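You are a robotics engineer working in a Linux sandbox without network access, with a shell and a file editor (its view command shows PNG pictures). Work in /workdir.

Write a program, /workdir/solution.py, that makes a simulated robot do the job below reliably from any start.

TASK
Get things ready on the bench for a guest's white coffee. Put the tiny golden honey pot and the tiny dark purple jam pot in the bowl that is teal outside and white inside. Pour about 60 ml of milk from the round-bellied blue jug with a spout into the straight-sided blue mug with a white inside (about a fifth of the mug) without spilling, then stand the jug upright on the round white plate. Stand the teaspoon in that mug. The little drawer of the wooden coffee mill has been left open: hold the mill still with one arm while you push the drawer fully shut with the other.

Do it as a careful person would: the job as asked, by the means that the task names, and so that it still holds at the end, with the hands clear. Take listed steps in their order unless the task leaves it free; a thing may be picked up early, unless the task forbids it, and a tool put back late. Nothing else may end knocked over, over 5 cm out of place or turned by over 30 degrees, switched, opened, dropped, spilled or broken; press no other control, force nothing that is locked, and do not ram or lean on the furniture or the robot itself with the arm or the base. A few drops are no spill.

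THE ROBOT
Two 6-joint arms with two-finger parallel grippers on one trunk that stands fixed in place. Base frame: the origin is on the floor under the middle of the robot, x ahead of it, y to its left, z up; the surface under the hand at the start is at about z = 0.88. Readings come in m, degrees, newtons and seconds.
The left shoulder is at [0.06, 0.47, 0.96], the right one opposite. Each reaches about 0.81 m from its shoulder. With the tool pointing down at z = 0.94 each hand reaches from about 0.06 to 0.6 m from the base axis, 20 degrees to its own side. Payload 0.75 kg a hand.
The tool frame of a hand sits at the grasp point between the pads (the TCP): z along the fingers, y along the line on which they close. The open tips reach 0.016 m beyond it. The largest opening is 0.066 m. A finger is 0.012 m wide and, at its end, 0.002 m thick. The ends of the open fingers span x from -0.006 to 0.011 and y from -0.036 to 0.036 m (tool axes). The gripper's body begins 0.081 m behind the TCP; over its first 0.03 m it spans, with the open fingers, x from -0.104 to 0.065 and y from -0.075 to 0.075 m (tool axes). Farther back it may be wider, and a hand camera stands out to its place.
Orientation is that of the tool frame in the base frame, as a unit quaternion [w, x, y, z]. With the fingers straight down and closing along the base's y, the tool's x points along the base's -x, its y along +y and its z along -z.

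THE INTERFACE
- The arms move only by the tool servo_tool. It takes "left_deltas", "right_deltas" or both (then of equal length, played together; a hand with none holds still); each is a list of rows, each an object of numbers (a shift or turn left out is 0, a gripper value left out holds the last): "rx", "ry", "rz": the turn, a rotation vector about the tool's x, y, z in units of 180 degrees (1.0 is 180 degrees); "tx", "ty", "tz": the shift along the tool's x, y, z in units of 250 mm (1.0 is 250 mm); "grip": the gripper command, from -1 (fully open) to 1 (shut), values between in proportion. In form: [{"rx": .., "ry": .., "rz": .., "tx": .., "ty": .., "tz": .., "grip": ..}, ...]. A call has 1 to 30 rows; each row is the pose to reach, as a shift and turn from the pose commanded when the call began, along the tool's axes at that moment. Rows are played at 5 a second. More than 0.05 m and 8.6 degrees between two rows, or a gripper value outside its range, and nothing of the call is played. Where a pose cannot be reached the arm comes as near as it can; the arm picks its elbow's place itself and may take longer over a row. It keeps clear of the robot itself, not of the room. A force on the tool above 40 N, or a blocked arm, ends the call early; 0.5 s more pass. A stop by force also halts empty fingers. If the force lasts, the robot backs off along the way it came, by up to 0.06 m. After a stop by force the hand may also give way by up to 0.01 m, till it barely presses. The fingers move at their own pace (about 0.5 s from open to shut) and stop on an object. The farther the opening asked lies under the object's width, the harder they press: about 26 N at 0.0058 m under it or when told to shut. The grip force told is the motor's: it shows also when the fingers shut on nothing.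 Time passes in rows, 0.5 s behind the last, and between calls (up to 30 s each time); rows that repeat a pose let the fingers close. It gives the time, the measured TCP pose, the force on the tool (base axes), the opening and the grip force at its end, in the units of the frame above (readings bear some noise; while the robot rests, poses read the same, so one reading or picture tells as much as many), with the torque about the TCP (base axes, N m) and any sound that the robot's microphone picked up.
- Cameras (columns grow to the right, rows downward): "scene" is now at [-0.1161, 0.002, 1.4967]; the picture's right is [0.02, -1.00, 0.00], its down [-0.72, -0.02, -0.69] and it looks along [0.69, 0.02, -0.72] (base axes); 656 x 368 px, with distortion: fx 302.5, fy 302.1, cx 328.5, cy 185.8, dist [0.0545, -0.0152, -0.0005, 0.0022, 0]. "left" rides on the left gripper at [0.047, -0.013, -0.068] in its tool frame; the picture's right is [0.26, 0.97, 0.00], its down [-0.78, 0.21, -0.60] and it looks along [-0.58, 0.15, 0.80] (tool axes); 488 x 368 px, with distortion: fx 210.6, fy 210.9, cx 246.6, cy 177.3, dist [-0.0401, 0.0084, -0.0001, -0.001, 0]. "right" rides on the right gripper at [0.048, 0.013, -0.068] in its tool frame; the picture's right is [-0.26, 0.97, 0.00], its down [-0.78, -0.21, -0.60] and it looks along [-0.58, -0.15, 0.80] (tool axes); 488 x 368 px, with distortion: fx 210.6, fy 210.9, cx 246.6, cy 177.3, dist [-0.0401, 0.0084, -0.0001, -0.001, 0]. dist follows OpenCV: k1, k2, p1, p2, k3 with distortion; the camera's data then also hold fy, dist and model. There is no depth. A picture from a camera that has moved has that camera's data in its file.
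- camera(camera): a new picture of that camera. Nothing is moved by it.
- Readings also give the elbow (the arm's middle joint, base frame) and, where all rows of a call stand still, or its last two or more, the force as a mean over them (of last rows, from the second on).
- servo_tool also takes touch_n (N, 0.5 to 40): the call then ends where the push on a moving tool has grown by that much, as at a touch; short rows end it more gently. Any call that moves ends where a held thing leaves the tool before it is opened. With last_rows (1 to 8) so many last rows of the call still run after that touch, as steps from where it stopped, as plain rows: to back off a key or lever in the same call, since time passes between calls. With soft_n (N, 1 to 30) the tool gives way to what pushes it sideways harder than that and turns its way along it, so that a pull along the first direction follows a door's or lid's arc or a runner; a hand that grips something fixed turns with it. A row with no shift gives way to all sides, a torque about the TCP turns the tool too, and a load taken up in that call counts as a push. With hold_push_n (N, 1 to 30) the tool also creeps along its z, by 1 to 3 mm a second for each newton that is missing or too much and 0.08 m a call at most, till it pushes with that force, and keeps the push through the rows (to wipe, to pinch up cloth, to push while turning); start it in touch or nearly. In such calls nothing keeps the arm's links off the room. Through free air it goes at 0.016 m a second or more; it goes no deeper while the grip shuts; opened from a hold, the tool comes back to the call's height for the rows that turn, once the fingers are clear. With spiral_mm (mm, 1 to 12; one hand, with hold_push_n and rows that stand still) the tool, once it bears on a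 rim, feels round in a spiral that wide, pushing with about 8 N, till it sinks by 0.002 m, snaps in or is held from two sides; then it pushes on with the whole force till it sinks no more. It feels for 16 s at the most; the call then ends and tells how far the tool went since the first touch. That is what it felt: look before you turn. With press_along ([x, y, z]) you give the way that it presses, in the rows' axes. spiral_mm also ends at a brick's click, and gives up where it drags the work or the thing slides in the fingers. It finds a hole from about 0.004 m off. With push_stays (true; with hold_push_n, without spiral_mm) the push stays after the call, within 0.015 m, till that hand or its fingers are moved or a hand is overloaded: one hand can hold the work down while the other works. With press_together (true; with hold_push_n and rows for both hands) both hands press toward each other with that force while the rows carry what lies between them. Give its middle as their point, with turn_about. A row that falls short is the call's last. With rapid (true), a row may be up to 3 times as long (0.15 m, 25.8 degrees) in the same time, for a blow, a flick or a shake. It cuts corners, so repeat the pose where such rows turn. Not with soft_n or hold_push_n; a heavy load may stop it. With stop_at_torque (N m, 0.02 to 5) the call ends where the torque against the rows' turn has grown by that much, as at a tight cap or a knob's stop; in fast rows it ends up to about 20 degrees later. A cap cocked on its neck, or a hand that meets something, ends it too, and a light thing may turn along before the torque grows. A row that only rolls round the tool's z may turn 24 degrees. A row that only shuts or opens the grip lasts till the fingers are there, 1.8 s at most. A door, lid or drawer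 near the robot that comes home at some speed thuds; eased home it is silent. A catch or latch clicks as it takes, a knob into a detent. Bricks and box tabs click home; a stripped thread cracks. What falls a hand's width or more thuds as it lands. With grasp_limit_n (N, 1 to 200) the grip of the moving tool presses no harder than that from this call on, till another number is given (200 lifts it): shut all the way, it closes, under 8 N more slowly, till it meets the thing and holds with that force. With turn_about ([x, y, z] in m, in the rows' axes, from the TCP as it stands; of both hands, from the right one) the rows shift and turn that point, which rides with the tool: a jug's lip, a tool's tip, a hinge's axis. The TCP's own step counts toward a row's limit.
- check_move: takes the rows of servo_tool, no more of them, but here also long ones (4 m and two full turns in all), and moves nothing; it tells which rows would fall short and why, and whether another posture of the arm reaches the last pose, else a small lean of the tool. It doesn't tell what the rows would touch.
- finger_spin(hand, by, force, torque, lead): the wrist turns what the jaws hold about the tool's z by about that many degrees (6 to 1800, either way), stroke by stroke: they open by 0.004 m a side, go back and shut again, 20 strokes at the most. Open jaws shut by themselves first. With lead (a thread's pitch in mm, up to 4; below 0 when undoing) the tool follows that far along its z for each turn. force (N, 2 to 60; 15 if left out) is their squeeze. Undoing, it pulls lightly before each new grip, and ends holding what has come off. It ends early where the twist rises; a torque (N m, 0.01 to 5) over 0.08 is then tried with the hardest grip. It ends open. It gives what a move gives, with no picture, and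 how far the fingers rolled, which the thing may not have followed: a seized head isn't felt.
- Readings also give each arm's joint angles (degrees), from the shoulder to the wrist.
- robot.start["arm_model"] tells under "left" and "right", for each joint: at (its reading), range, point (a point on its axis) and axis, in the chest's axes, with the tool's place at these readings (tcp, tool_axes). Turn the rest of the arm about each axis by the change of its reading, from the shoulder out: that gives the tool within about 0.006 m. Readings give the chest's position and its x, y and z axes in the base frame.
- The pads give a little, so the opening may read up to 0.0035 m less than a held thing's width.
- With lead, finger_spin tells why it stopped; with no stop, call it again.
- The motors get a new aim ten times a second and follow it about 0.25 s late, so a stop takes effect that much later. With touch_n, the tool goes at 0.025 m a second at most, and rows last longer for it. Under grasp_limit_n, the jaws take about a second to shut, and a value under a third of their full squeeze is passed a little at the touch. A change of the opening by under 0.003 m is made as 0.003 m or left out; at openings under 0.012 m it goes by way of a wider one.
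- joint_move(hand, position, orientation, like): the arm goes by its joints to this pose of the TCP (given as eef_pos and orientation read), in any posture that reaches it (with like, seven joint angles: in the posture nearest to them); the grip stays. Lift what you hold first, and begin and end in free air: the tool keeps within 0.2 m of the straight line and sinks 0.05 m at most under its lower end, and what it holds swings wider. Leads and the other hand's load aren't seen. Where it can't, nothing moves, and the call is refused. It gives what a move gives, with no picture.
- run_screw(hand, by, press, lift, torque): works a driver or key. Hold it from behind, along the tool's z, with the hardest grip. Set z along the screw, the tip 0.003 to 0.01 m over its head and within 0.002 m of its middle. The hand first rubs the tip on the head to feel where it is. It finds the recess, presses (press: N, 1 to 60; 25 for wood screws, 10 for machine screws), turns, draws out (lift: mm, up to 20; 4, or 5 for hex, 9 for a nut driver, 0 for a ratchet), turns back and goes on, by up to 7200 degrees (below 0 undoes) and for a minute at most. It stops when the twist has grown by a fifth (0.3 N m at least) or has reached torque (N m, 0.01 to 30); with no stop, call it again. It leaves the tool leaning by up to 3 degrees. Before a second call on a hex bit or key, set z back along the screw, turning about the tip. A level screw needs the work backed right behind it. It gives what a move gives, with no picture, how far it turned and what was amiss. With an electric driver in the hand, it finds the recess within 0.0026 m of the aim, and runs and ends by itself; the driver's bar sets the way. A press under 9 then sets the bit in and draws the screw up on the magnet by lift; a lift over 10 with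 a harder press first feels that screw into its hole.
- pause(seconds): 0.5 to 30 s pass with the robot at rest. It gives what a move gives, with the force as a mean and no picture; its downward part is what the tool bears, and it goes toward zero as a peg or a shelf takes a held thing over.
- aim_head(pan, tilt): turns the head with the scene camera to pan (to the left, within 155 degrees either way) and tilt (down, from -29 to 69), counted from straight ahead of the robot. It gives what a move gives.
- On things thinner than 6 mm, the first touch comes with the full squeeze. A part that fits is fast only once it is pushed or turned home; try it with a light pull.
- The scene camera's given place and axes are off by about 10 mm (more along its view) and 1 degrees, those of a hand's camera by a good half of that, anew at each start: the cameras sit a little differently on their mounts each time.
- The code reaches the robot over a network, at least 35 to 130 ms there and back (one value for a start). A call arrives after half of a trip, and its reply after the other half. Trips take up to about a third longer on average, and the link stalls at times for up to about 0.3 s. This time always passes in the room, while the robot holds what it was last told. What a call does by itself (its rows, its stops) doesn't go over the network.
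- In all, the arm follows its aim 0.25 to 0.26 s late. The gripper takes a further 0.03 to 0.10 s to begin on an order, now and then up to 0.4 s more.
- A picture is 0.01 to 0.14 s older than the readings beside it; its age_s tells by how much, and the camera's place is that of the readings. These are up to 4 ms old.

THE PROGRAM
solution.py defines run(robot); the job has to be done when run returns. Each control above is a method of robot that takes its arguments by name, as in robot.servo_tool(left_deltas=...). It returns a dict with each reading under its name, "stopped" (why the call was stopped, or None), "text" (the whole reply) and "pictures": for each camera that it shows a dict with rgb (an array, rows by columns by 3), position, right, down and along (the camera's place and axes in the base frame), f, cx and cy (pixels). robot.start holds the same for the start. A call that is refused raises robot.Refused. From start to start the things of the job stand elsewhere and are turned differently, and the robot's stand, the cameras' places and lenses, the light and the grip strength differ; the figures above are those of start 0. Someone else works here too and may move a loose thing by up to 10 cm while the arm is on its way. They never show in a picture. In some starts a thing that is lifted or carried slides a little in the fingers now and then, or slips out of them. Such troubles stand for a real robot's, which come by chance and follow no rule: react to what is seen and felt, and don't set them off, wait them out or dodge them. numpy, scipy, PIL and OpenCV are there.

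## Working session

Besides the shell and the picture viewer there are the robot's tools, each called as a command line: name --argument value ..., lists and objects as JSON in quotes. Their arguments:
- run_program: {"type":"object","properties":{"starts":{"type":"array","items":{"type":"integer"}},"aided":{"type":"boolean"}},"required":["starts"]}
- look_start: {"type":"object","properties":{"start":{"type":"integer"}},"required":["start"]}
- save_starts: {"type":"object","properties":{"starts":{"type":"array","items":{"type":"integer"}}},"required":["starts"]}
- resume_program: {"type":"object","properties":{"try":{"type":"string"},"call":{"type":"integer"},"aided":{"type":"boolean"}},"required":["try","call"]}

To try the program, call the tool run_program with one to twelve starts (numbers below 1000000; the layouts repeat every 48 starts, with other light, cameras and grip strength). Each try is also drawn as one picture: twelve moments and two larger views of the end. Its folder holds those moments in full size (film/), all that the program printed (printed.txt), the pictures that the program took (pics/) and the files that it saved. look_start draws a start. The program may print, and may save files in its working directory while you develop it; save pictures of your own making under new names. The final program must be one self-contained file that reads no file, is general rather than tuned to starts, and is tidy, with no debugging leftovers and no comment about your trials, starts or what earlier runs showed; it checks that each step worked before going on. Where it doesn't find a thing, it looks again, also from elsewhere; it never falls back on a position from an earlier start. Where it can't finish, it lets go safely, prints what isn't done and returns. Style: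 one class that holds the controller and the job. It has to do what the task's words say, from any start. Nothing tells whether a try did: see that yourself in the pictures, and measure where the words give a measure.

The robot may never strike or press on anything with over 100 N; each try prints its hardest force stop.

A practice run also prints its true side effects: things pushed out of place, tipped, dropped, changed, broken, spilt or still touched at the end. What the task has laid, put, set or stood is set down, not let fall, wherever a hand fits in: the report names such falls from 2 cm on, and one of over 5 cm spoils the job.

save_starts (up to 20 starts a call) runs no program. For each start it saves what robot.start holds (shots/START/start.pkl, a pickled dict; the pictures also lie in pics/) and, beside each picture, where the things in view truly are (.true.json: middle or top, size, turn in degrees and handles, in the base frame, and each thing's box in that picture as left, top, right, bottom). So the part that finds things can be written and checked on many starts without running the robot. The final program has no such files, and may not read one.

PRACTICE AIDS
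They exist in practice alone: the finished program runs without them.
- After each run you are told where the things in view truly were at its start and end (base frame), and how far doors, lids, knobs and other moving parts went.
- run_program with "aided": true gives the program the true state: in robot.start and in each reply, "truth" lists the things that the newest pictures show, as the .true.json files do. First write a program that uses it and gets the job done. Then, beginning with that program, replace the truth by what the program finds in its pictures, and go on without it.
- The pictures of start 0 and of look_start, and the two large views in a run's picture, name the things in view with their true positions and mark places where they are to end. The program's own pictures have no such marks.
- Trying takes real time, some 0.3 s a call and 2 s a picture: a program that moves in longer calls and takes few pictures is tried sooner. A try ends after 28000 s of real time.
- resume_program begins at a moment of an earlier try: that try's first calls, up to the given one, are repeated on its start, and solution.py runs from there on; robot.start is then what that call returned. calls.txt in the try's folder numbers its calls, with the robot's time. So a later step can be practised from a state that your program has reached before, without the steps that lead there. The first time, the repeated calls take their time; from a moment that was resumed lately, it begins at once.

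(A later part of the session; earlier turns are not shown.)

```bash
cd /workdir/dev; wc -l src/*.py; cat src/a_head.py src/b_state.py
```

```text
  211 src/a_head.py
  130 src/b_state.py
  471 src/c_vision.py
  294 src/d_motion.py
  171 src/e_handling.py
  409 src/f_job.py
 1686 total
"""Get the bench ready for a guest's white coffee with a two-armed robot.

Every thing of the job is a small 3-D model. Its outline is fitted to the pictures, and one
Kalman filter holds the things' poses together with the errors of the cameras and the arms.
Grasps and paths are chosen by inverse kinematics and a clearance check on those models.
Lengths are in metres and angles in radians unless a name or a comment says otherwise.
"""
from itertools import product
from types import SimpleNamespace as Record

import cv2
import numpy as np
from scipy.sparse.csgraph import dijkstra
from scipy.spatial.transform import Rotation

MM = 0.001
DEG = np.pi / 180
BENCH = 0.88
HANDS = ("left", "right")

# The arms. Joint angles are kept in the right arm's sense of turning.
SHOULDER = {"left": np.array([0.06, 0.47, 0.96]), "right": np.array([0.06, -0.47, 0.96])}
SENSE = {"left": np.array([-1, 1, 1, -1, 1, -1]), "right": np.ones(6)}
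UPPER_ARM, ELBOW_SET, FOREARM, HAND = 0.30585, 11.23 * DEG, 0.3, 0.2
JOINT_LOW = np.array([-170, -100, 18, -168, 12, -171]) * DEG
JOINT_HIGH = np.array([170, 67, 172, 168, 123, 171]) * DEG
OPEN = 0.066
TIP = np.array([0.0025, 0.0, 0.016])

# Balls (x, y, z, radius in mm, tool frame) that cover a finger from its pad, and the hand.
FINGER_BALLS = np.array([[2.5, 1, 11, 5], [2.5, 3, 1, 7], [2, 6, -14, 10], [2, 10, -34, 15],
                         [0, 13, -60, 22]]) * MM
HAND_BALLS = np.array([[0, y, -103, 27] for y in (-52, -26, 0, 26, 52)]
                      + [[47, 0, -76, 26], [42, 0, -102, 24], [-82, 0, -108, 30], [-45, 0, -110, 22],
                         [0, 0, -140, 38], [0, 0, -172, 36], [0, 0, -200, 42]]) * MM

# Outer radius over height (mm) of the round things.
JUG_WALL = [(25, 0), (30, 8), (33.4, 20), (36.7, 33), (36.5, 46), (33.2, 60), (30.6, 70),
            (28.8, 80), (29.6, 90), (30.6, 100)]
JUG_LIP = np.array([-0.039, 0.0, 0.1])
MUG_RADIUS, MUG_FLOOR, MUG_RIM = 0.0333, 0.006, 0.088
HOPPER_RADIUS, HOPPER_RIM = 0.053, 0.165
MILL_CORNER, MILL_LID, DRAWER_FRONT, DRAWER_TRAVEL = 0.084, 0.104, 0.063, 0.076
BOWL_FLOOR, PLATE_FLOOR = 0.009, 0.005
SPOON_TIP, SPOON_END = np.array([[0.0227, 0.0, 0.0104], [-0.1164, 0.0, 0.003]])
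MILK_ML = 60
REST_TILT = 36 * DEG
ROOM = 0.014


def ramp(x, zero, one):
    return np.clip((x - zero) / (one - zero), 0, 1)


def shift(x=0.0, y=0.0, z=0.0):
    """Pose (or array of poses) that only shifts."""
    x, y, z = np.broadcast_arrays(x, y, z)
    pose = np.tile(np.eye(4), x.shape + (1, 1))
    pose[..., 0, 3], pose[..., 1, 3], pose[..., 2, 3] = x, y, z
    return pose


def turn(axis, angle):
    """Pose (or array of poses) that only turns, about "x", "y" or "z"."""
    i, j = {"x": (1, 2), "y": (2, 0), "z": (0, 1)}[axis]
    pose = np.tile(np.eye(4), np.shape(angle) + (1, 1))
    pose[..., i, i] = pose[..., j, j] = np.cos(angle)
    pose[..., j, i] = np.sin(angle)
    pose[..., i, j] = -np.sin(angle)
    return pose


def nudge(vector):
    """Pose from a shift and a rotation vector."""
    pose = np.eye(4)
    pose[:3, :3] = cv2.Rodrigues(np.array(vector[3:6], float))[0]
    pose[:3, 3] = vector[:3]
    return pose


def pointing(heading, lean, roll=0.0):
    """Tool that leans from straight down toward a heading; it closes level at roll 0 and pi."""
    return turn("z", heading) @ turn("y", np.pi - np.asarray(lean)) @ turn("z", roll)


def fingertips(x, z, heading, lean, roll):
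    """Tool that points so, with the middle of its fingertips at x and z."""
    return shift(x, 0.0, z) @ pointing(heading, lean, roll) @ shift(*-TIP)


def moved(pose, points):
    return points @ np.swapaxes(pose[..., :3, :3], -1, -2) + pose[..., None, :3, 3]


def heading_of(pose):
    return np.arctan2(pose[..., 1, 0] - pose[..., 0, 1], pose[..., 0, 0] + pose[..., 1, 1])


def apart(a, b):
    """Distance and angle between poses."""
    cosine = (np.einsum("...ij,...ij->...", a[..., :3, :3], b[..., :3, :3]) - 1) / 2
    return np.linalg.norm(a[..., :3, 3] - b[..., :3, 3], axis=-1), np.arccos(np.clip(cosine, -1, 1))


def tilt_of(pose):
    return np.arccos(np.clip(pose[2, 2], -1, 1))


def grid(*axes):
    """All combinations of the axes' values, as one flat array for each axis."""
    return np.array(list(product(*axes)), float).T


def ring(radius, z, count=32):
    angle = np.arange(count) * 2 * np.pi / count
    return np.c_[radius * np.cos(angle), radius * np.sin(angle), np.full(count, z)]


def lathe(colour, rings):
    return [(colour, np.r_[low, high]) for low, high in zip(rings, rings[1:])]


def block(colour, xs, ys, zs):
    return [(colour, np.array(list(product(xs, ys, zs)), float))]


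def tube(colour, path, radius):
    ball = np.r_[ring(0.7, -0.7, 8), ring(1, 0, 8), ring(0.7, 0.7, 8), [[0, 0, 1], [0, 0, -1]]]
    return lathe(colour, [ball * radius + point for point in path])


def thing_models():
    """The things of the job, in mm, with their feet at z = 0.

    pieces: convex, coloured point sets in drawing order ("any" hides and has no colour).
    solids: upright rounded boxes (x, y, half x, half y, rounding, bottom, top, wall if hollow).
    balls: balls (x, y, z, radius) that cover the thing while it is carried.
    blob: colour, height and radius of the patch by which the thing is first spotted.
    turns: how many headings to try; a handle, the spoon's bowl and the crank point along x.
    """
    def rings(wall):
        return [ring(*point) for point in wall]

    def pot(colour):
        return Record(
            pieces=lathe(colour, rings([(18.1, 1), (19.6, 32)]))
            + lathe("any", rings([(20.5, 32), (20.5, 40.5)])) + [("white", ring(19.3, 41))],
            solids=[(0, 0, 0, 0, 21, 0, 41)], balls=[(0, 0, 14, 23), (0, 0, 28, 23)],
            blob=("white", 41, 19), turns=1)

    jug = rings(JUG_WALL)
    for points in jug:
        side = np.arctan2(points[:, 1], -points[:, 0])
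        points[:, 0] -= 8.5 * np.exp(-(side / 0.33) ** 2) * ramp(points[:, 2], 70, 100) ** 2
    jug_handle = [(26, 0, 87), (52, 0, 89), (68, 0, 79), (71.4, 0, 62), (59.4, 0, 41.5), (35.5, 0, 24)]
    mug_handle = [(38, 0, 73), (60, 0, 72), (68.3, 0, 64), (69, 0, 36.5), (61, 0, 25), (40, 0, 18)]
    drawer_handle = [(-20, -60, 50), (-20, -80, 50), (-13, -88, 50), (13, -88, 50), (20, -80, 50),
                     (20, -60, 50)]
    models = {
        "plate": Record(
            pieces=[("white", ring(110.2, 18, 48))],
            solids=[(0, 0, 0, 0, 110, 0, 22)], blob=("white", 18, 110), turns=1),
        "bowl": Record(
            pieces=lathe("teal", rings([(30, 0), (49, 12), (59, 28), (66.7, 45), (72, 62)]))
            + [("white", ring(69.5, 62))],
            solids=[(0, 0, 0, 0, 73, 40, 63, 11), (0, 0, 0, 0, 66, 22, 40, 15), (0, 0, 0, 0, 55, 0, 22, 13)],
            blob=("white", 62, 70), turns=1),
        "mug": Record(
            pieces=tube("blue", mug_handle, (4.6, 5.5, 4.6))
            + lathe("blue", rings([(34, 0), (37.6, 6), (38.6, 87.5)])) + [("white", ring(35.2, 87.5))],
            solids=[(0, 0, 0, 0, 39, 0, 88, 4), (55, 0, 15, 0, 6, 14, 78)],
            blob=("white", 88, 35), turns=24),
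        "jug": Record(
            pieces=tube("blue", jug_handle, (3.8, 6.5, 3.8)) + lathe("blue", jug)
            + [("any", ring(25, 100))],
            solids=[(0, 0, 0, 0, 37, 0, 64), (-4, 0, 4, 0, 31, 64, 100), (50, 0, 19, 0, 7, 20, 94)],
            balls=[(0, 0, 21, 33), (0, 0, 40, 37), (0, 0, 62, 32), (0, 0, 85, 33), (56, 0, 74, 21), (50, 0, 44, 20)],
            blob=("blue", 55, 45), turns=24),
        "mill": Record(
            pieces=block("wood", (-74, 74), (-74, 74), (0, 10))
            + block("wood", (-59.3, 59.3), (-59.3, 59.3), (10, 99))
            + block("wood", (-66.5, 66.5), (-66.5, 66.5), (99, 108.3))
            + lathe("any", rings([(16, 112), (42.7, 129), (53.5, 165)])) + [("gold", ring(53.5, 165))]
            + tube("any", [(0, 60, 110), (0, 60, 180), (0, 0, 188), (0, 0, 198), (85, 0, 198)], 7)
            + tube("any", [(85, 0, 210), (85, 0, 238)], 13),
            solids=[(0, 0, 75, 75, 0, 0, 11), (0, 0, 60, 60, 0, 0, 99), (0, 0, 67, 67, 0, 99, 109),
                    (0, 60, 0, 0, 7, 109, 190), (0, 30, 0, 30, 7, 178, 194), (0, 0, 0, 0, 9, 109, 206),
                    (42, 0, 42, 0, 8, 191, 205), (85, 0, 0, 0, 14, 200, 255),
                    (0, 0, 0, 0, 54, 150, 165, 4), (0, 0, 0, 0, 49, 125, 150, 5)],
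            blob=("wood", 60, 80), turns=24),
        "drawer": Record(
            pieces=block("wood", (-43.9, 43.9), (-57.5, 0), (21.7, 72.3))
            + tube("any", drawer_handle, 4),
            solids=[(0, -29, 44, 29, 0, 21, 73), (0, -75, 21, 14, 4, 45, 55)], blob=None, turns=1),
        "honey": pot("gold"),
        "jam": pot("purple"),
        "spoon": Record(
            pieces=[("steel", np.array([[-116.4, -4.4, 3], [-116.4, 4.4, 3], [-22, -2.1, 13], [-22, 2.1, 13]])),
                    ("steel", ring(1, 10.4) * (22.7, 14, 1))],
            solids=[(-46, 0, 58, 0, 13, 0, 14)],
            balls=[(7, 0, 8, 16), (-8, 0, 8, 15)] + [(x, 0, 8, 8) for x in range(-30, -115, -14)],
            blob=("steel", 10, 16), turns=48),
    }
    for name, model in models.items():
        model.sure = 0.3
        model.pieces = [(colour, points * MM) for colour, points in model.pieces]
        model.solids = np.array([(solid + (0,))[:8] for solid in model.solids]) * MM
        model.balls = np.array(getattr(model, "balls", [])) * MM
    return models


class CoffeeJob:
    """The controller and the job."""

    def __init__(self, robot):
        self.robot = robot
        self.now = robot.start
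        self.random = np.random.default_rng(0)
        self.things = thing_models()
        self.clutter = None
        self.bench_front = np.inf
        self.bench_colour = {}
        self.mount = {}
        self.last_view = {}
        self.uncalibrated = set(HANDS)
        self.doubted = set()
        self.command = {}
        self.opening = {hand: OPEN for hand in HANDS}
        self.least_width = {}
        self.rising = {hand: np.ones(6, bool) for hand in HANDS}
        self.trim = {hand: np.zeros((2, 6)) for hand in HANDS}
        self.poured = Record(ml=0.0, tilt=45 * DEG)

        def spread(shift_mm, turn_deg):
            return np.r_[np.broadcast_to(shift_mm, 3) * MM, np.broadcast_to(turn_deg, 3) * DEG]

        blocks = {"scene": spread((6, 6, 12), 0.8)}
        for hand in HANDS:
            blocks[hand] = spread((4.5, 4.5, 7), 0.5)
            blocks[hand + " base"] = spread(2.5, 0.5)
            blocks[hand + " joints"] = np.array([0.8, 0.7, 0.8, 2.5, 1.8, 1.5]) * DEG
        for name, thing in self.things.items():
            blocks[name] = spread(1, 1)
            thing.pose, thing.holder = None, None
        self.slot = {name: np.arange(6 * i, 6 * i + 6) for i, name in enumerate(blocks)}
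        self.state = np.zeros(6 * len(blocks))
        self.covariance = np.diag(np.concatenate(list(blocks.values())) ** 2)

    # ------------------------------------------------------------------ kinematics and state

    def joints(self, hand):
        return np.delete(self.now[hand + "_joint angles"], 2) * DEG * SENSE[hand]

    def width(self, hand):
        return self.now[hand + "_width"]

    @staticmethod
    def links(base, q):
        """Elbow frame and tool pose of an arm that stands on a base pose."""
        elbow = base @ turn("z", q[..., 0]) @ turn("y", q[..., 1] + ELBOW_SET) @ shift(z=UPPER_ARM)
        elbow = elbow @ turn("y", q[..., 2] - ELBOW_SET)
        wrist = elbow @ shift(z=FOREARM) @ turn("z", q[..., 3]) @ turn("y", q[..., 4])
        return elbow, wrist @ turn("z", q[..., 5]) @ shift(z=HAND)

    def read_tool(self, hand, q):
        """Tool pose as the robot itself reckons it."""
        return self.links(shift(*SHOULDER[hand]), q)[1]

    def base(self, hand):
        return shift(*SHOULDER[hand]) @ nudge(self.state[self.slot[hand + " base"]])

    def tool(self, hand, q=None):
        """True tool pose at the joint readings q, by the calibration so far."""
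        q = self.joints(hand) if q is None else q
        return self.links(self.base(hand), q + self.state[self.slot[hand + " joints"]])[1]

    def solve(self, hand, poses):
        """Joint readings that give true tool poses; NaN where the arm doesn't reach."""
        local = np.linalg.inv(self.base(hand)) @ poses
        x, y, z = np.moveaxis((local @ shift(z=-HAND))[..., :3, 3], -1, 0)
        square = x * x + y * y + z * z
        bend = np.arccos(np.clip((square - UPPER_ARM ** 2 - FOREARM ** 2) / (2 * UPPER_ARM * FOREARM), -1, 1))
        lift = np.arctan2(np.hypot(x, y), z) - np.arctan2(FOREARM * np.sin(bend), UPPER_ARM + FOREARM * np.cos(bend))
        waist = np.arctan2(y, x)
        wrist = turn("y", -lift - bend) @ turn("z", -waist) @ local
        q = np.stack([waist, lift - ELBOW_SET, bend + ELBOW_SET,
                      np.arctan2(wrist[..., 1, 2], wrist[..., 0, 2]),
                      np.arccos(np.clip(wrist[..., 2, 2], -1, 1)),
                      np.arctan2(wrist[..., 2, 1], -wrist[..., 2, 0])], -1)
        q = q - self.state[self.slot[hand + " joints"]]
        return np.where(((q > JOINT_LOW) & (q < JOINT_HIGH)).all(-1, keepdims=True), q, np.nan)

    def known(self):
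        return [name for name, thing in self.things.items()
                if thing.pose is not None and self.things.get(thing.holder, thing).pose is not None]

    def own_pose(self, name):
        """A thing's pose in the frame of what holds it: the room, a hand or another thing."""
        return self.things[name].pose @ nudge(self.state[self.slot[name]])

    def frame(self, holder):
        return np.eye(4) if holder is None else self.tool(holder) if holder in HANDS else self.pose(holder)

    def pose(self, name):
        return self.frame(self.things[name].holder) @ self.own_pose(name)

    def held(self, hand):
        return next((name for name in self.known() if self.things[name].holder == hand), None)

    def assume(self, name, pose, shift_mm, turn_deg, holder=None):
        """Start a thing's estimate anew, with these spreads along and about its own axes."""
        self.things[name].pose, self.things[name].holder = pose, holder
        slot = self.slot[name]
        self.state[slot] = self.covariance[slot] = self.covariance[:, slot] = 0
        self.loosen(name, shift_mm, turn_deg)

    def forget(self, name):
        self.things[name].pose = self.things[name].holder = None

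    def loosen(self, name, shift_mm, turn_deg):
        spread = np.r_[np.broadcast_to(shift_mm, 3) * MM, np.broadcast_to(turn_deg, 3) * DEG]
        self.covariance[self.slot[name], self.slot[name]] += spread ** 2 + 1e-12

    def sensitivity(self, pose_of, names):
        """How a pose shifts and turns in the room with the named blocks of the state."""
        back = np.linalg.inv(pose_of())
        result = np.zeros((6, len(self.state)))
        for i in np.concatenate([self.slot[name] for name in names]):
            self.state[i] += 1e-6
            step = pose_of() @ back
            self.state[i] -= 1e-6
            result[:, i] = np.r_[step[:3, 3], step[2, 1], step[0, 2], step[1, 0]] / 1e-6
        return result

    def blocks_of(self, name):
        """The blocks of the state on which the pose of a camera or a thing depends."""
        holder = name if name in HANDS else self.things[name].holder if name in self.things else None
        if holder in HANDS:
            return [name, holder + " base", holder + " joints"]
        return [name] if holder is None else [name, holder]
```

```bash
cd /workdir/dev; cat src/d_motion.py
```

```text
    # ------------------------------------------------------------------ clearance

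    def arm_balls(self, hand, q, width):
        """Centres and radii of balls that cover an arm; the fingers' come first."""
        base = self.base(hand)
        elbow, tool = self.links(base, q + self.state[self.slot[hand + " joints"]])
        finger = FINGER_BALLS + (0, width / 2, 0, 0)
        balls = np.r_[finger, finger * (1, -1, 1, 1), HAND_BALLS]
        along = np.arange(6)[:, None] / 6
        upper = base[:3, 3] + (elbow[..., None, :3, 3] - base[:3, 3]) * along[2:]
        centres = np.concatenate([moved(tool, balls[:, :3]), moved(elbow, along * (0, 0, FOREARM)), upper], -2)
        return centres, np.r_[balls[:, 3], np.array([60, 50, 40, 32, 32, 38, 35, 35, 40, 55]) * MM]

    def distance(self, points, names, clutter=True):
        """Distance from points to the named things and to the clutter on the bench."""
        result = np.full(points.shape[:-1], 1.0, np.float32)
        points = points.astype(np.float32)
        if clutter and self.clutter is not None:
            cells = np.clip(np.int32((points[..., :2] - self.clutter.origin) / self.clutter.cell + 0.5),
                            0, np.array(self.clutter.gap.shape) - 1)
            gap = self.clutter.gap[cells[..., 0], cells[..., 1]]
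            result = np.hypot(gap, np.maximum(points[..., 2] - BENCH - self.clutter.height, 0))
        for name in names:
            pose = self.pose(name).astype(np.float32)
            local = (points - pose[:3, 3]) @ pose[:3, :3]
            close = np.abs(local).max(-1) < (0.32 if name == "mill" else 0.19)
            x, y, z = local[close].T
            for cx, cy, hx, hy, rounding, low, high, wall in self.things[name].solids.astype(np.float32):
                side = np.hypot(np.maximum(np.abs(x - cx) - hx, 0), np.maximum(np.abs(y - cy) - hy, 0)) - rounding
                side = np.maximum(side, -side - wall) if wall else side
                rise = np.maximum(low - z, z - high)
                gap = np.hypot(np.maximum(side, 0), np.maximum(rise, 0)) + np.minimum(np.maximum(side, rise), 0)
                result[close] = np.minimum(result[close], gap)
        return result

    def map_clutter(self, view):
        """Mark the parts of the bench on which something other than the things of the job lies."""
        cell, origin = 0.005, np.array([0.1, -0.8])
        xs, ys = origin[0] + cell * np.arange(150), origin[1] + cell * np.arange(320)
        places = np.c_[grid(xs, ys).T, np.full(len(xs) * len(ys), BENCH + 0.02)]
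        pixels = self.project(view, places).reshape(len(xs), len(ys), 2)
        explained = cv2.dilate(np.uint8(self.ranges(view, self.known()) < 9), np.ones((9, 9))) > 0
        odd = self.sample(np.float32((view.maps["bench"] < 0.3) & ~explained & ~self.screen(view)), pixels) > 0.5
        self.bench_front = min([self.bench_front] + [self.pose(name)[0, 3] for name in self.known()
                                                     if self.things[name].holder is None])
        odd[xs < self.bench_front] = False
        odd = cv2.morphologyEx(np.uint8(odd), cv2.MORPH_OPEN, np.ones((4, 4)))
        self.clutter = Record(origin=origin, cell=cell, height=0.055,
                              gap=cv2.distanceTransform(1 - odd, cv2.DIST_L2, 5) * cell - 0.002)
        self.debug("clutter")

    def clearance(self, hand, poses, opening, load=None, near=(), later=()):
        """The smallest gap round an arm at each tool pose; a joint near its stop counts as a small gap.

        load is a held thing's name with its pose in the tool frame. The fingers and the load may
        touch what is named in near, which may include "bench". later holds tool poses at
        which the other arm is going to be, if not where it is.
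        """
        q = self.solve(hand, poses)
        reached = ~np.isnan(q[..., 0])
        result, q = np.full(reached.shape, -1.0), q[reached]
        if not len(q):
            return result
        centres, radii = self.arm_balls(hand, q, opening)
        count = 2 * len(FINGER_BALLS)
        if load is not None:
            balls = self.things[load[0]].balls
            centres = np.concatenate([moved((poses @ load[1])[reached], balls[:, :3]), centres], -2)
            radii, count = np.r_[balls[:, 3], radii], count + len(balls)
        names = [name for name in self.known()
                 if self.things[name].holder not in HANDS and (load is None or name != load[0])]
        gaps = np.c_[self.distance(centres[:, :count], [name for name in names if name not in near]),
                     self.distance(centres[:, count:], names)]
        above = centres[..., 2] - BENCH
        above[:, :count] += "bench" in near
        gaps = np.minimum(gaps, above) - radii
        other = HANDS[hand == "left"]
        for posture in self.solve(other, later) if len(later) else [self.joints(other)]:
            for centre, radius in zip(*self.arm_balls(other, posture, self.width(other))):
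                if np.linalg.norm(centres[:, -12] - centre, axis=-1).min() < 0.45:
                    gaps = np.minimum(gaps, np.linalg.norm(centres - centre, axis=-1) - radii - radius - 0.015)
        stops = np.minimum(q - JOINT_LOW, JOINT_HIGH - q) * (0.1, 0.1, 0.06, 0.1, 0.14, 0.1)
        result[reached] = np.minimum(gaps.min(-1), stops.min(-1))
        return result

    def load(self, hand):
        name = self.held(hand)
        return name and (name, self.own_pose(name))

    # ------------------------------------------------------------------ moving

    @staticmethod
    def line(start, goal, step=0.01):
        """Tool poses along the straight way, without its start."""
        length, angle = apart(start, goal)
        count = int(max(length, 0.16 * angle) / step) + 1
        shares = np.arange(1, count + 1)[:, None] / count
        poses = shift(*(start[:3, 3] + shares * (goal - start)[:3, 3]).T)
        swing = Rotation.from_matrix(goal[:3, :3] @ start[:3, :3].T).as_rotvec()
        poses[:, :3, :3] = Rotation.from_rotvec(shares * swing).as_matrix() @ start[:3, :3]
        return poses

    def route(self, hand, goal, upright=False):
        """A free way of the tool to a pose; with upright the tool turns about the vertical only."""
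        start, load = self.tool(hand), self.load(hand)
        opening = max(self.width(hand), self.opening[hand])
        ends = np.array([start, goal])
        end_gaps = self.clearance(hand, ends, opening, load)

        def passable(poses, margin):
            away = np.linalg.norm(poses[:, None, :3, 3] - ends[:, :3, 3], axis=-1)
            needed = np.minimum((end_gaps - 0.003 + 0.2 * away).min(1), margin)
            return self.clearance(hand, poses, opening, load) > np.maximum(needed, -0.03)

        def smooth(poses):
            return np.abs(np.diff(self.solve(hand, poses), axis=0)).max() < 25 * DEG

        nodes = np.array([start, goal, shift(z=0.06) @ start, shift(z=0.06) @ goal])
        for margin, count, scatter in ((0.025, 60, 1.0), (0.022, 300, 1.4), (0.018, 600, 1.8), (0.013, 800, 2.0),
                                       (0.008, 800, 2.5)):
            straight = self.line(start, goal, 0.003)
            picks = self.random.integers(len(straight), size=count)
            extra = straight[picks]
            swings = self.random.normal(size=(count, 3)) * scatter * ((0, 0, 0.5) if upright else (0.25, 0.25, 0.5))
            swings[:, 2] += 2 * np.pi * picks / len(straight) * self.random.choice((-1, 0, 0, 1), count) * (scatter > 1)
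            extra[:, :3, :3] = Rotation.from_rotvec(swings).as_matrix() @ extra[:, :3, :3]
            extra[:, :3, 3] += self.random.normal(size=(count, 3)) * scatter * 0.05 + (0, 0, 0.04 * scatter)
            extra[:, :2, 3] += (SHOULDER[hand] - extra[:, :3, 3])[:, :2] * self.random.random((count, 1)) * 0.1 * scatter
            nodes = np.concatenate([nodes, extra[passable(extra, margin) & (extra[:, 0, 3] > 0.16)]])
            lengths, angles = apart(nodes[:, None], nodes[None])
            q = self.solve(hand, nodes)
            strokes = np.nan_to_num(np.abs(q[:, None] - q).max(-1), nan=9.0)
            costs = np.maximum(lengths, 0.3 * angles) + 0.05 * strokes + 0.02
            costs[(strokes > 150 * DEG) | (angles > 170 * DEG)] = np.inf
            cleared = {}
            for _ in range(200):
                totals, before = dijkstra(costs, indices=1, return_predecessors=True)
                if np.isinf(totals[0]):
                    break
                path, node = [], 0
                while node != 1:
                    edge = (node, before[node])
                    if edge not in cleared:
                        poses = self.line(*nodes[list(edge)])
                        if not (smooth(np.r_[nodes[node][None], poses]) and passable(poses, margin).all()):
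                            costs[edge] = costs[edge[::-1]] = np.inf
                            break
                        cleared[edge] = poses
                    path.append(cleared[edge])
                    node = edge[1]
                else:
                    return np.concatenate(path)
        raise RuntimeError(f"the {hand} arm has no free way")

    def lag(self, hand, q, rising):
        """How far from their command friction and weight leave the joints, by the way they last turned."""
        elbow, tool = self.links(np.eye(4), q)
        lever = np.hypot(*(tool @ shift(z=-0.12))[:2, 3]) + 0.6 * np.hypot(*elbow[:2, 3])
        usual = np.where(rising, (-0.22, 0.15, 0, -0.22, -0.22, -0.22), (0.22, 0.5 + 3.5 * lever, 0.8, 0.22, 0.22, 0.22))
        return usual * DEG + np.where(rising, *self.trim[hand])

    def place_joints(self, hand, q):
        """Go to joint angles by the robot's own joint move, which also sets the command anew."""
        pose = self.read_tool(hand, q)
        self.now = self.robot.joint_move(
            hand=hand, position=pose[:3, 3].tolist(),
            orientation=np.roll(Rotation.from_matrix(pose[:3, :3]).as_quat(), 1).tolist(),
            like=np.insert(q * SENSE[hand] / DEG, 2, 0).tolist())
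        self.command[hand] = self.joints(hand) if self.now["stopped"] else q

    def play(self, hand, commands):
        """Send joint commands as rows of tool poses; after a stop the arm is left at ease where it is."""
        for part in np.split(commands, range(30, len(commands), 30)):
            steps = np.linalg.inv(self.read_tool(hand, self.command[hand])) @ self.read_tool(hand, part)
            values = np.c_[steps[:, :3, 3] / 0.25, Rotation.from_matrix(steps[:, :3, :3]).as_rotvec() / np.pi,
                           np.full(len(part), 1 - 2 * self.opening[hand] / OPEN)]
            rows = [dict(zip(("tx", "ty", "tz", "rx", "ry", "rz", "grip"), row)) for row in values.tolist()]
            self.now = self.robot.servo_tool(**{hand + "_deltas": rows})
            self.command[hand], stopped = part[-1], self.now["stopped"]
            if stopped:
                q = self.joints(hand)
                self.place_joints(hand, q - (self.lag(hand, q, True) + self.lag(hand, q, False)) / 2)
                raise RuntimeError(f"the {hand} arm was {stopped.split(';')[0]}")

    def take_turns(self, start, wanted):
        """Joint angles along a way on which a stretched arm never lifts its shoulder while its elbow bends.

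        With a heavy load, the friction of that move reads as a force that stops the arm.
        """
        steps, nod = [start], 0.15 * DEG
        for i, q in enumerate(wanted):
            change = q - steps[-1]
            if steps[-1][2] > self.stretched or change[1] > 0 or change[2] < -nod:
                steps.append(q)
            elif np.abs(change).max() > 2 * DEG or i == len(wanted) - 1:
                for goal in np.linspace(steps[-1], q, int(change[2] / (3.5 * DEG)) + 2)[1:]:
                    lifted = goal - nod * np.eye(6)[1]
                    lifted[2] = min(steps[-1][2], goal[2]) - nod
                    steps += [lifted, lifted, goal, goal]
        return np.array(steps[1:])

    def lead(self, hand, wanted, pace):
        """Move through joint angles, leading each joint by its lag."""
        if self.held(hand) == "jug":
            wanted = self.take_turns(self.joints(hand), wanted)
        commands, rising, anchor = [self.command[hand]], self.rising[hand], self.joints(hand)
        for q in wanted:
            moving = np.abs(q - anchor) > 0.1 * DEG
            rising, anchor = np.where(moving, q > anchor, rising), np.where(moving, q, anchor)
            commands.append(q - self.lag(hand, q, rising))
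        commands = np.array(commands)
        given, true = self.read_tool(hand, commands), self.tool(hand, np.r_[self.joints(hand)[None], wanted])
        strokes = np.abs(np.diff(commands, axis=0)).max(1)
        efforts = [strokes / (13 * DEG), 1.5 * (strokes == 0)]
        for poses, share in ((given, 1.0), (true, pace)):
            lengths, angles = apart(poses[1:], poses[:-1])
            efforts += [lengths / (0.045 * share), angles / (7.8 * DEG * share)]
        efforts = np.r_[0, np.cumsum(np.max(efforts, 0) + 1e-6)]
        marks = np.linspace(0, efforts[-1], int(efforts[-1]) + 2)[1:]
        if len(marks) > 3:
            marks = np.r_[0.4 * marks[0], marks[:-1], 0.3 * marks[-2] + 0.7 * marks[-1], marks[-1]]
        self.rising[hand] = rising
        self.play(hand, np.array([np.interp(marks, efforts, joint) for joint in commands.T]).T)

    def follow(self, hand, path, pace=1.0, free=True):
        """Move along true tool poses. In free air the lag is learned, and a stop by friction is gone through slowly."""
        wanted = self.solve(hand, path)
        if np.isnan(wanted).any():
            raise RuntimeError(f"the {hand} arm does not reach")
        for stops in range(3):
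            try:
                self.lead(hand, wanted, pace / (1 + stops))
                break
            except RuntimeError as trouble:
                if stops == 2 or not free or "force" not in str(trouble) or self.joints(hand)[2] > 50 * DEG:
                    raise
                self.stretched = 52 * DEG
                wanted = wanted[np.abs(wanted - self.joints(hand)).max(1).argmin():]
        if free:
            rising, misses = self.rising[hand], np.clip(self.joints(hand) - wanted[-1], -1.5 * DEG, 1.5 * DEG)
            self.trim[hand] = np.clip(self.trim[hand] + [misses * rising, misses * ~rising], -3.5 * DEG, 3.5 * DEG)

    def settle(self, hand, goal, tolerance):
        """Take out what is left between the tool and its goal; a stretched arm is allowed more."""
        tolerance += 0.0015 * ramp(self.joints(hand)[2], 60 * DEG, 35 * DEG)
        for _ in range(3):
            length, angle = apart(self.tool(hand), goal)
            if max(length, 0.08 * angle) < tolerance:
                break
            self.follow(hand, goal[None])
        self.debug("settle", hand, ((self.tool(hand) - goal)[:3, 3] / MM).round(1), (self.trim[hand] / DEG).round(1).tolist())

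    def slide(self, hand, goal, pace, free=True):
        """Move straight toward a tool pose."""
        self.follow(hand, self.line(self.tool(hand), goal, 0.003), pace, free)

    def reach(self, hand, goal, tolerance=0.0015):
        self.slide(hand, goal, 0.4)
        self.settle(hand, goal, tolerance)

    def withdraw(self, hand):
        """Draw the fingers back along themselves, as far as the arm can."""
        path = self.tool(hand) @ shift(z=-np.arange(1, 15) * 0.005)
        path = path[np.cumsum(np.isnan(self.solve(hand, path)[:, 0])) == 0]
        if len(path):
            self.follow(hand, path, 0.4, free=False)

    def travel(self, hand, goal, tolerance=0.008):
        """Move to a tool pose by a free way; the jug tips no more than it does at the ends, and goes gently."""
        load = self.held(hand)
        self.follow(hand, self.route(hand, goal, upright=load == "jug"), {None: 1.0, "jug": 0.5}.get(load, 0.75))
        self.settle(hand, goal, tolerance)

    def grip(self, hand, opening):
        self.opening[hand] = opening
        self.play(hand, self.command[hand][None])

    @staticmethod
    def lookout(hand, closer=0.0):
        """Where a hand waits: out of the head's sight, with its camera on the middle of the bench."""
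        side = 1 if hand == "left" else -1
        return shift(0.27, (0.36 - closer) * side, BENCH + 0.29) @ pointing((150 * closer - 62) * DEG * side, 18 * DEG)

    def park(self, hand, closer=0.0):
        """Go to the lookout; a hand with the jug goes near it and keeps the jug upright."""
        goal, load = self.lookout(hand, closer), self.load(hand)
        if load and load[0] == "jug":
            goals = self.tool_for("jug", shift(0.3, goal[1, 3], BENCH + 0.1) @ turn("z", np.arange(12) * 30 * DEG))
            goal = goals[self.merit(hand, goals, self.clearance(hand, goals, self.width(hand), load)).argmax()]
        if apart(self.tool(hand), goal)[0] > 0.05:
            self.travel(hand, goal, 0.05)
        if not load and self.opening[hand] < OPEN:
            self.grip(hand, OPEN)
```

```bash
cd /workdir/dev; cat src/e_handling.py
```

```text
    # ------------------------------------------------------------------ finding, picking and placing

    def glance(self, *needed):
        """Check the things' places with the head's camera, and survey the bench if anything is amiss."""
        if not set(needed) <= set(self.known()) or self.doubted or self.register(self.view("scene")).gone:
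            self.survey(*needed)

    def survey(self, *needed):
        """Bring the things' places up to date; look again, from elsewhere, for needed ones that are missing."""
        free = [hand for hand in HANDS if self.held(hand) is None]
        for pan, tilt, closer in ((0, 46, 0.0), (20, 50, 0.12), (-20, 50, 0.2)):
            for hand in HANDS:
                self.park(hand, closer * (hand in free))
            if np.abs(np.subtract(self.now["head pan, tilt"], (pan, tilt))).max() > 1:
                self.now = self.robot.aim_head(pan=pan, tilt=tilt)
            for name in self.doubted:
                self.things[name].pose = None
            self.doubted.clear()
            views = [self.view(camera) for camera in ["scene"] + free]
            self.locate(views)
            if self.known():
                self.map_clutter(views[0])
            self.debug("places")
            missing = [name for name in needed if name not in self.known()]
            if not missing:
                return
        raise RuntimeError("cannot find the " + " and the ".join(missing))

    def look(self, hand, name=None, doubt_mm=2.0, loads=True):
        """Fit a hand's near view to the thing that it goes for, and with loads anew to what the hands carry."""
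        if name is not None:
            self.loosen(name, (doubt_mm, doubt_mm, 0), (0, 0, doubt_mm / 3 * (self.things[name].turns > 1)))
        for load in filter(None, map(self.held, HANDS * loads)):
            self.loosen(load, 2, (1.5, 2.5, 1.5))
        view = self.register(self.view(hand))
        if name in view.gone:
            self.doubted.add(name)
            raise RuntimeError(f"the {name} is not where it was")
        return view

    def grasp_gaps(self, hand, poses, opening, near):
        """The least clearance at tool poses and on the way in to them."""
        gaps = self.clearance(hand, poses, opening, near=near)
        for back in (0.03, 0.065):
            good = gaps > 0
            gaps[good] = np.minimum(gaps[good], self.clearance(hand, poses[good] @ shift(z=-back), opening, near=near))
        return gaps

    def load_gaps(self, hand, name, grasps, stations, opening):
        """The least clearance of each grasp (rows) for each series (columns) of stations of the held thing."""
        gaps = np.ones((len(grasps), len(stations)))
        owns = np.broadcast_to(np.linalg.inv(grasps)[:, None], gaps.shape + (4, 4))
        for station in np.moveaxis(stations, 1, 0):
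            good = gaps > 0
            poses = (station @ grasps[:, None])[good]
            gaps[good] = np.minimum(gaps[good], self.clearance(hand, poses, opening, (name, owns[good])))
        return gaps

    def merit(self, hand, poses, gaps):
        """How good tool poses are: room enough, an elbow that isn't stretched and a short way there."""
        q = np.nan_to_num(self.solve(hand, poses), nan=-9.0)
        strokes = np.abs(q - self.joints(hand)).max(-1)
        return np.minimum(gaps, ROOM) - 0.001 * strokes - 0.012 * ramp(q[..., 2], 46 * DEG, 22 * DEG)

    def place_merits(self, hand, name, grasps, place):
        """The merit of each grasp (rows) for each of a place's goals (columns)."""
        goals = self.frame(place.holder) @ place.goals
        poses = goals @ grasps[:, None]
        gaps = self.load_gaps(hand, name, grasps, shift(z=place.above) @ goals[:, None], place.opening)
        free = gaps > 0
        gaps[free] = np.minimum(gaps[free], self.grasp_gaps(hand, poses[free], place.opening, (name, "bench")))
        return np.where(gaps > 0, self.merit(hand, poses, gaps) - place.costs, -1)

    def choose_grasp(self, name, grip, place):
        """The hand and grasp that suit best, both where a thing is and at the place where it is to go."""
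        options, poses = [], self.pose(name) @ grip.grasps
        for hand in HANDS:
            gaps = self.grasp_gaps(hand, poses, grip.opening, (name, "bench"))
            merits = np.where(gaps > 0, self.merit(hand, poses, gaps) - grip.costs, -1)
            best = np.argsort(-merits)[:30]
            merits = merits[best] + self.place_merits(hand, name, grip.grasps[best], place).max(1, initial=-1)
            options.append((merits.max(), hand, grip.grasps[best[merits.argmax()]]))
        merit, hand, grasp = max(options, key=lambda option: option[0])
        self.debug("note", "choose", name, hand, round(merit, 4), (grasp[:3, 2]).round(2), (grasp[:3, 0]).round(2))
        if merit < -0.5:
            raise RuntimeError(f"no hand has room to move the {name}")
        return hand, grasp

    def clasp(self, hand, name, grasp, grip):
        """Go in to a grasp by sight and close the fingers on the thing."""
        self.opening[hand] = grip.opening
        self.travel(hand, self.pose(name) @ grasp @ shift(z=-0.065))
        for back, doubt in ((0.03, 8.0), (0.0, 1.5)):
            self.look(hand, name, doubt)
            goal = self.pose(name) @ grasp @ shift(z=-back)
            aside = np.linalg.inv(self.tool(hand)) @ goal
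            if np.hypot(*aside[:2, 3]) > 0.003:
                self.reach(hand, goal @ shift(z=-aside[2, 3]), tolerance=0.002)
            self.reach(hand, goal)
        self.look(hand, name, 1.5)
        self.settle(hand, self.pose(name) @ grasp, 0.002)
        self.grip(hand, 0.0)
        self.least_width[hand] = grip.widths[0]
        self.debug("note", "gripped", name, self.width(hand), self.now[hand + "_gripper_force"])
        if not grip.widths[0] < self.width(hand) < grip.widths[1]:
            self.grip(hand, grip.opening)
            self.doubted.add(name)
            raise RuntimeError(f"the {name} is not between the fingers")

    def pick(self, hand, name, grasp, grip):
        """Take a thing, lift it off and see how it sits in the hand."""
        self.clasp(hand, name, grasp, grip)
        self.things[name].taken_from = self.pose(name)[:3, 3]
        self.assume(name, np.linalg.inv(self.tool(hand)) @ self.pose(name), (1, 2, 1), 1.5, holder=hand)
        self.slide(hand, shift(z=0.03) @ self.tool(hand), 0.3)
        self.check_load(hand)
        self.look(hand)

    def check_load(self, hand):
        if self.width(hand) < self.least_width[hand]:
            raise RuntimeError(f"the {self.held(hand)} has slipped out")

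    def tool_for(self, name, pose):
        """The tool pose that puts a held thing at a pose."""
        return pose @ np.linalg.inv(self.own_pose(name))

    def set_down(self, name, place):
        """Carry a held thing to the best of a place's goals, lower it by sight and let it go."""
        hand = self.things[name].holder
        merits = self.place_merits(hand, name, np.linalg.inv(self.own_pose(name))[None], place)[0]
        if merits.max(initial=-1) < -0.5:
            raise RuntimeError(f"there is no room to set the {name} down")

        def over(height):
            return self.tool_for(name, shift(z=height) @ self.frame(place.holder) @ place.goals[merits.argmax()])

        self.travel(hand, over(place.above))
        self.look(hand, place.holder, 8.0)
        self.settle(hand, over(place.above), 0.004)
        self.reach(hand, over(0.012), tolerance=0.003)
        self.look(hand, place.holder)
        self.settle(hand, over(0.012), 0.0015)
        self.check_load(hand)
        self.slide(hand, over(-0.002), 0.12, free=False)
        pose = np.linalg.inv(self.frame(place.holder)) @ self.pose(name)
        self.debug("note", "set down", name, (pose[:3, 3] / MM).round(1), pose[:3, 2].round(2))
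        self.grip(hand, place.opening)
        self.assume(name, pose, (3, 3, 1), (1, 1, 3), place.holder)
        self.withdraw(hand)

    def move(self, name, grip, place):
        """Take a thing, unless it is in a hand already, and set it down at a place."""
        if self.things[name].holder not in HANDS:
            hand, grasp = self.choose_grasp(name, grip, place)
            self.pick(hand, name, grasp, grip)
        hand = self.things[name].holder
        self.set_down(name, place)
        return hand

    def bench_place(self, name):
        """Free places on the bench round a thing; nearer ones cost less."""
        steps = np.arange(-3, 4) * 0.035
        x, y, heading = grid(steps, steps, np.arange(18) * 20 * DEG)
        thing = self.things[name]
        here, balls = thing.taken_from if thing.holder in HANDS else self.pose(name)[:3, 3], thing.balls
        goals = shift(here[0] + x, here[1] + y, BENCH) @ turn("z", heading)
        gaps = (self.distance(moved(goals, balls[:, :3]), self.others(name)) - balls[:, 3]).min(1)
        free = (gaps > 0.012) & (goals[:, 0, 3] > self.bench_front - 0.005)
        costs = 0.04 * np.hypot(x, y) + 0.004 * ramp(gaps, 0.03, 0.012)
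        return Record(holder=None, goals=goals[free], costs=costs[free], above=0.04, opening=OPEN)
```

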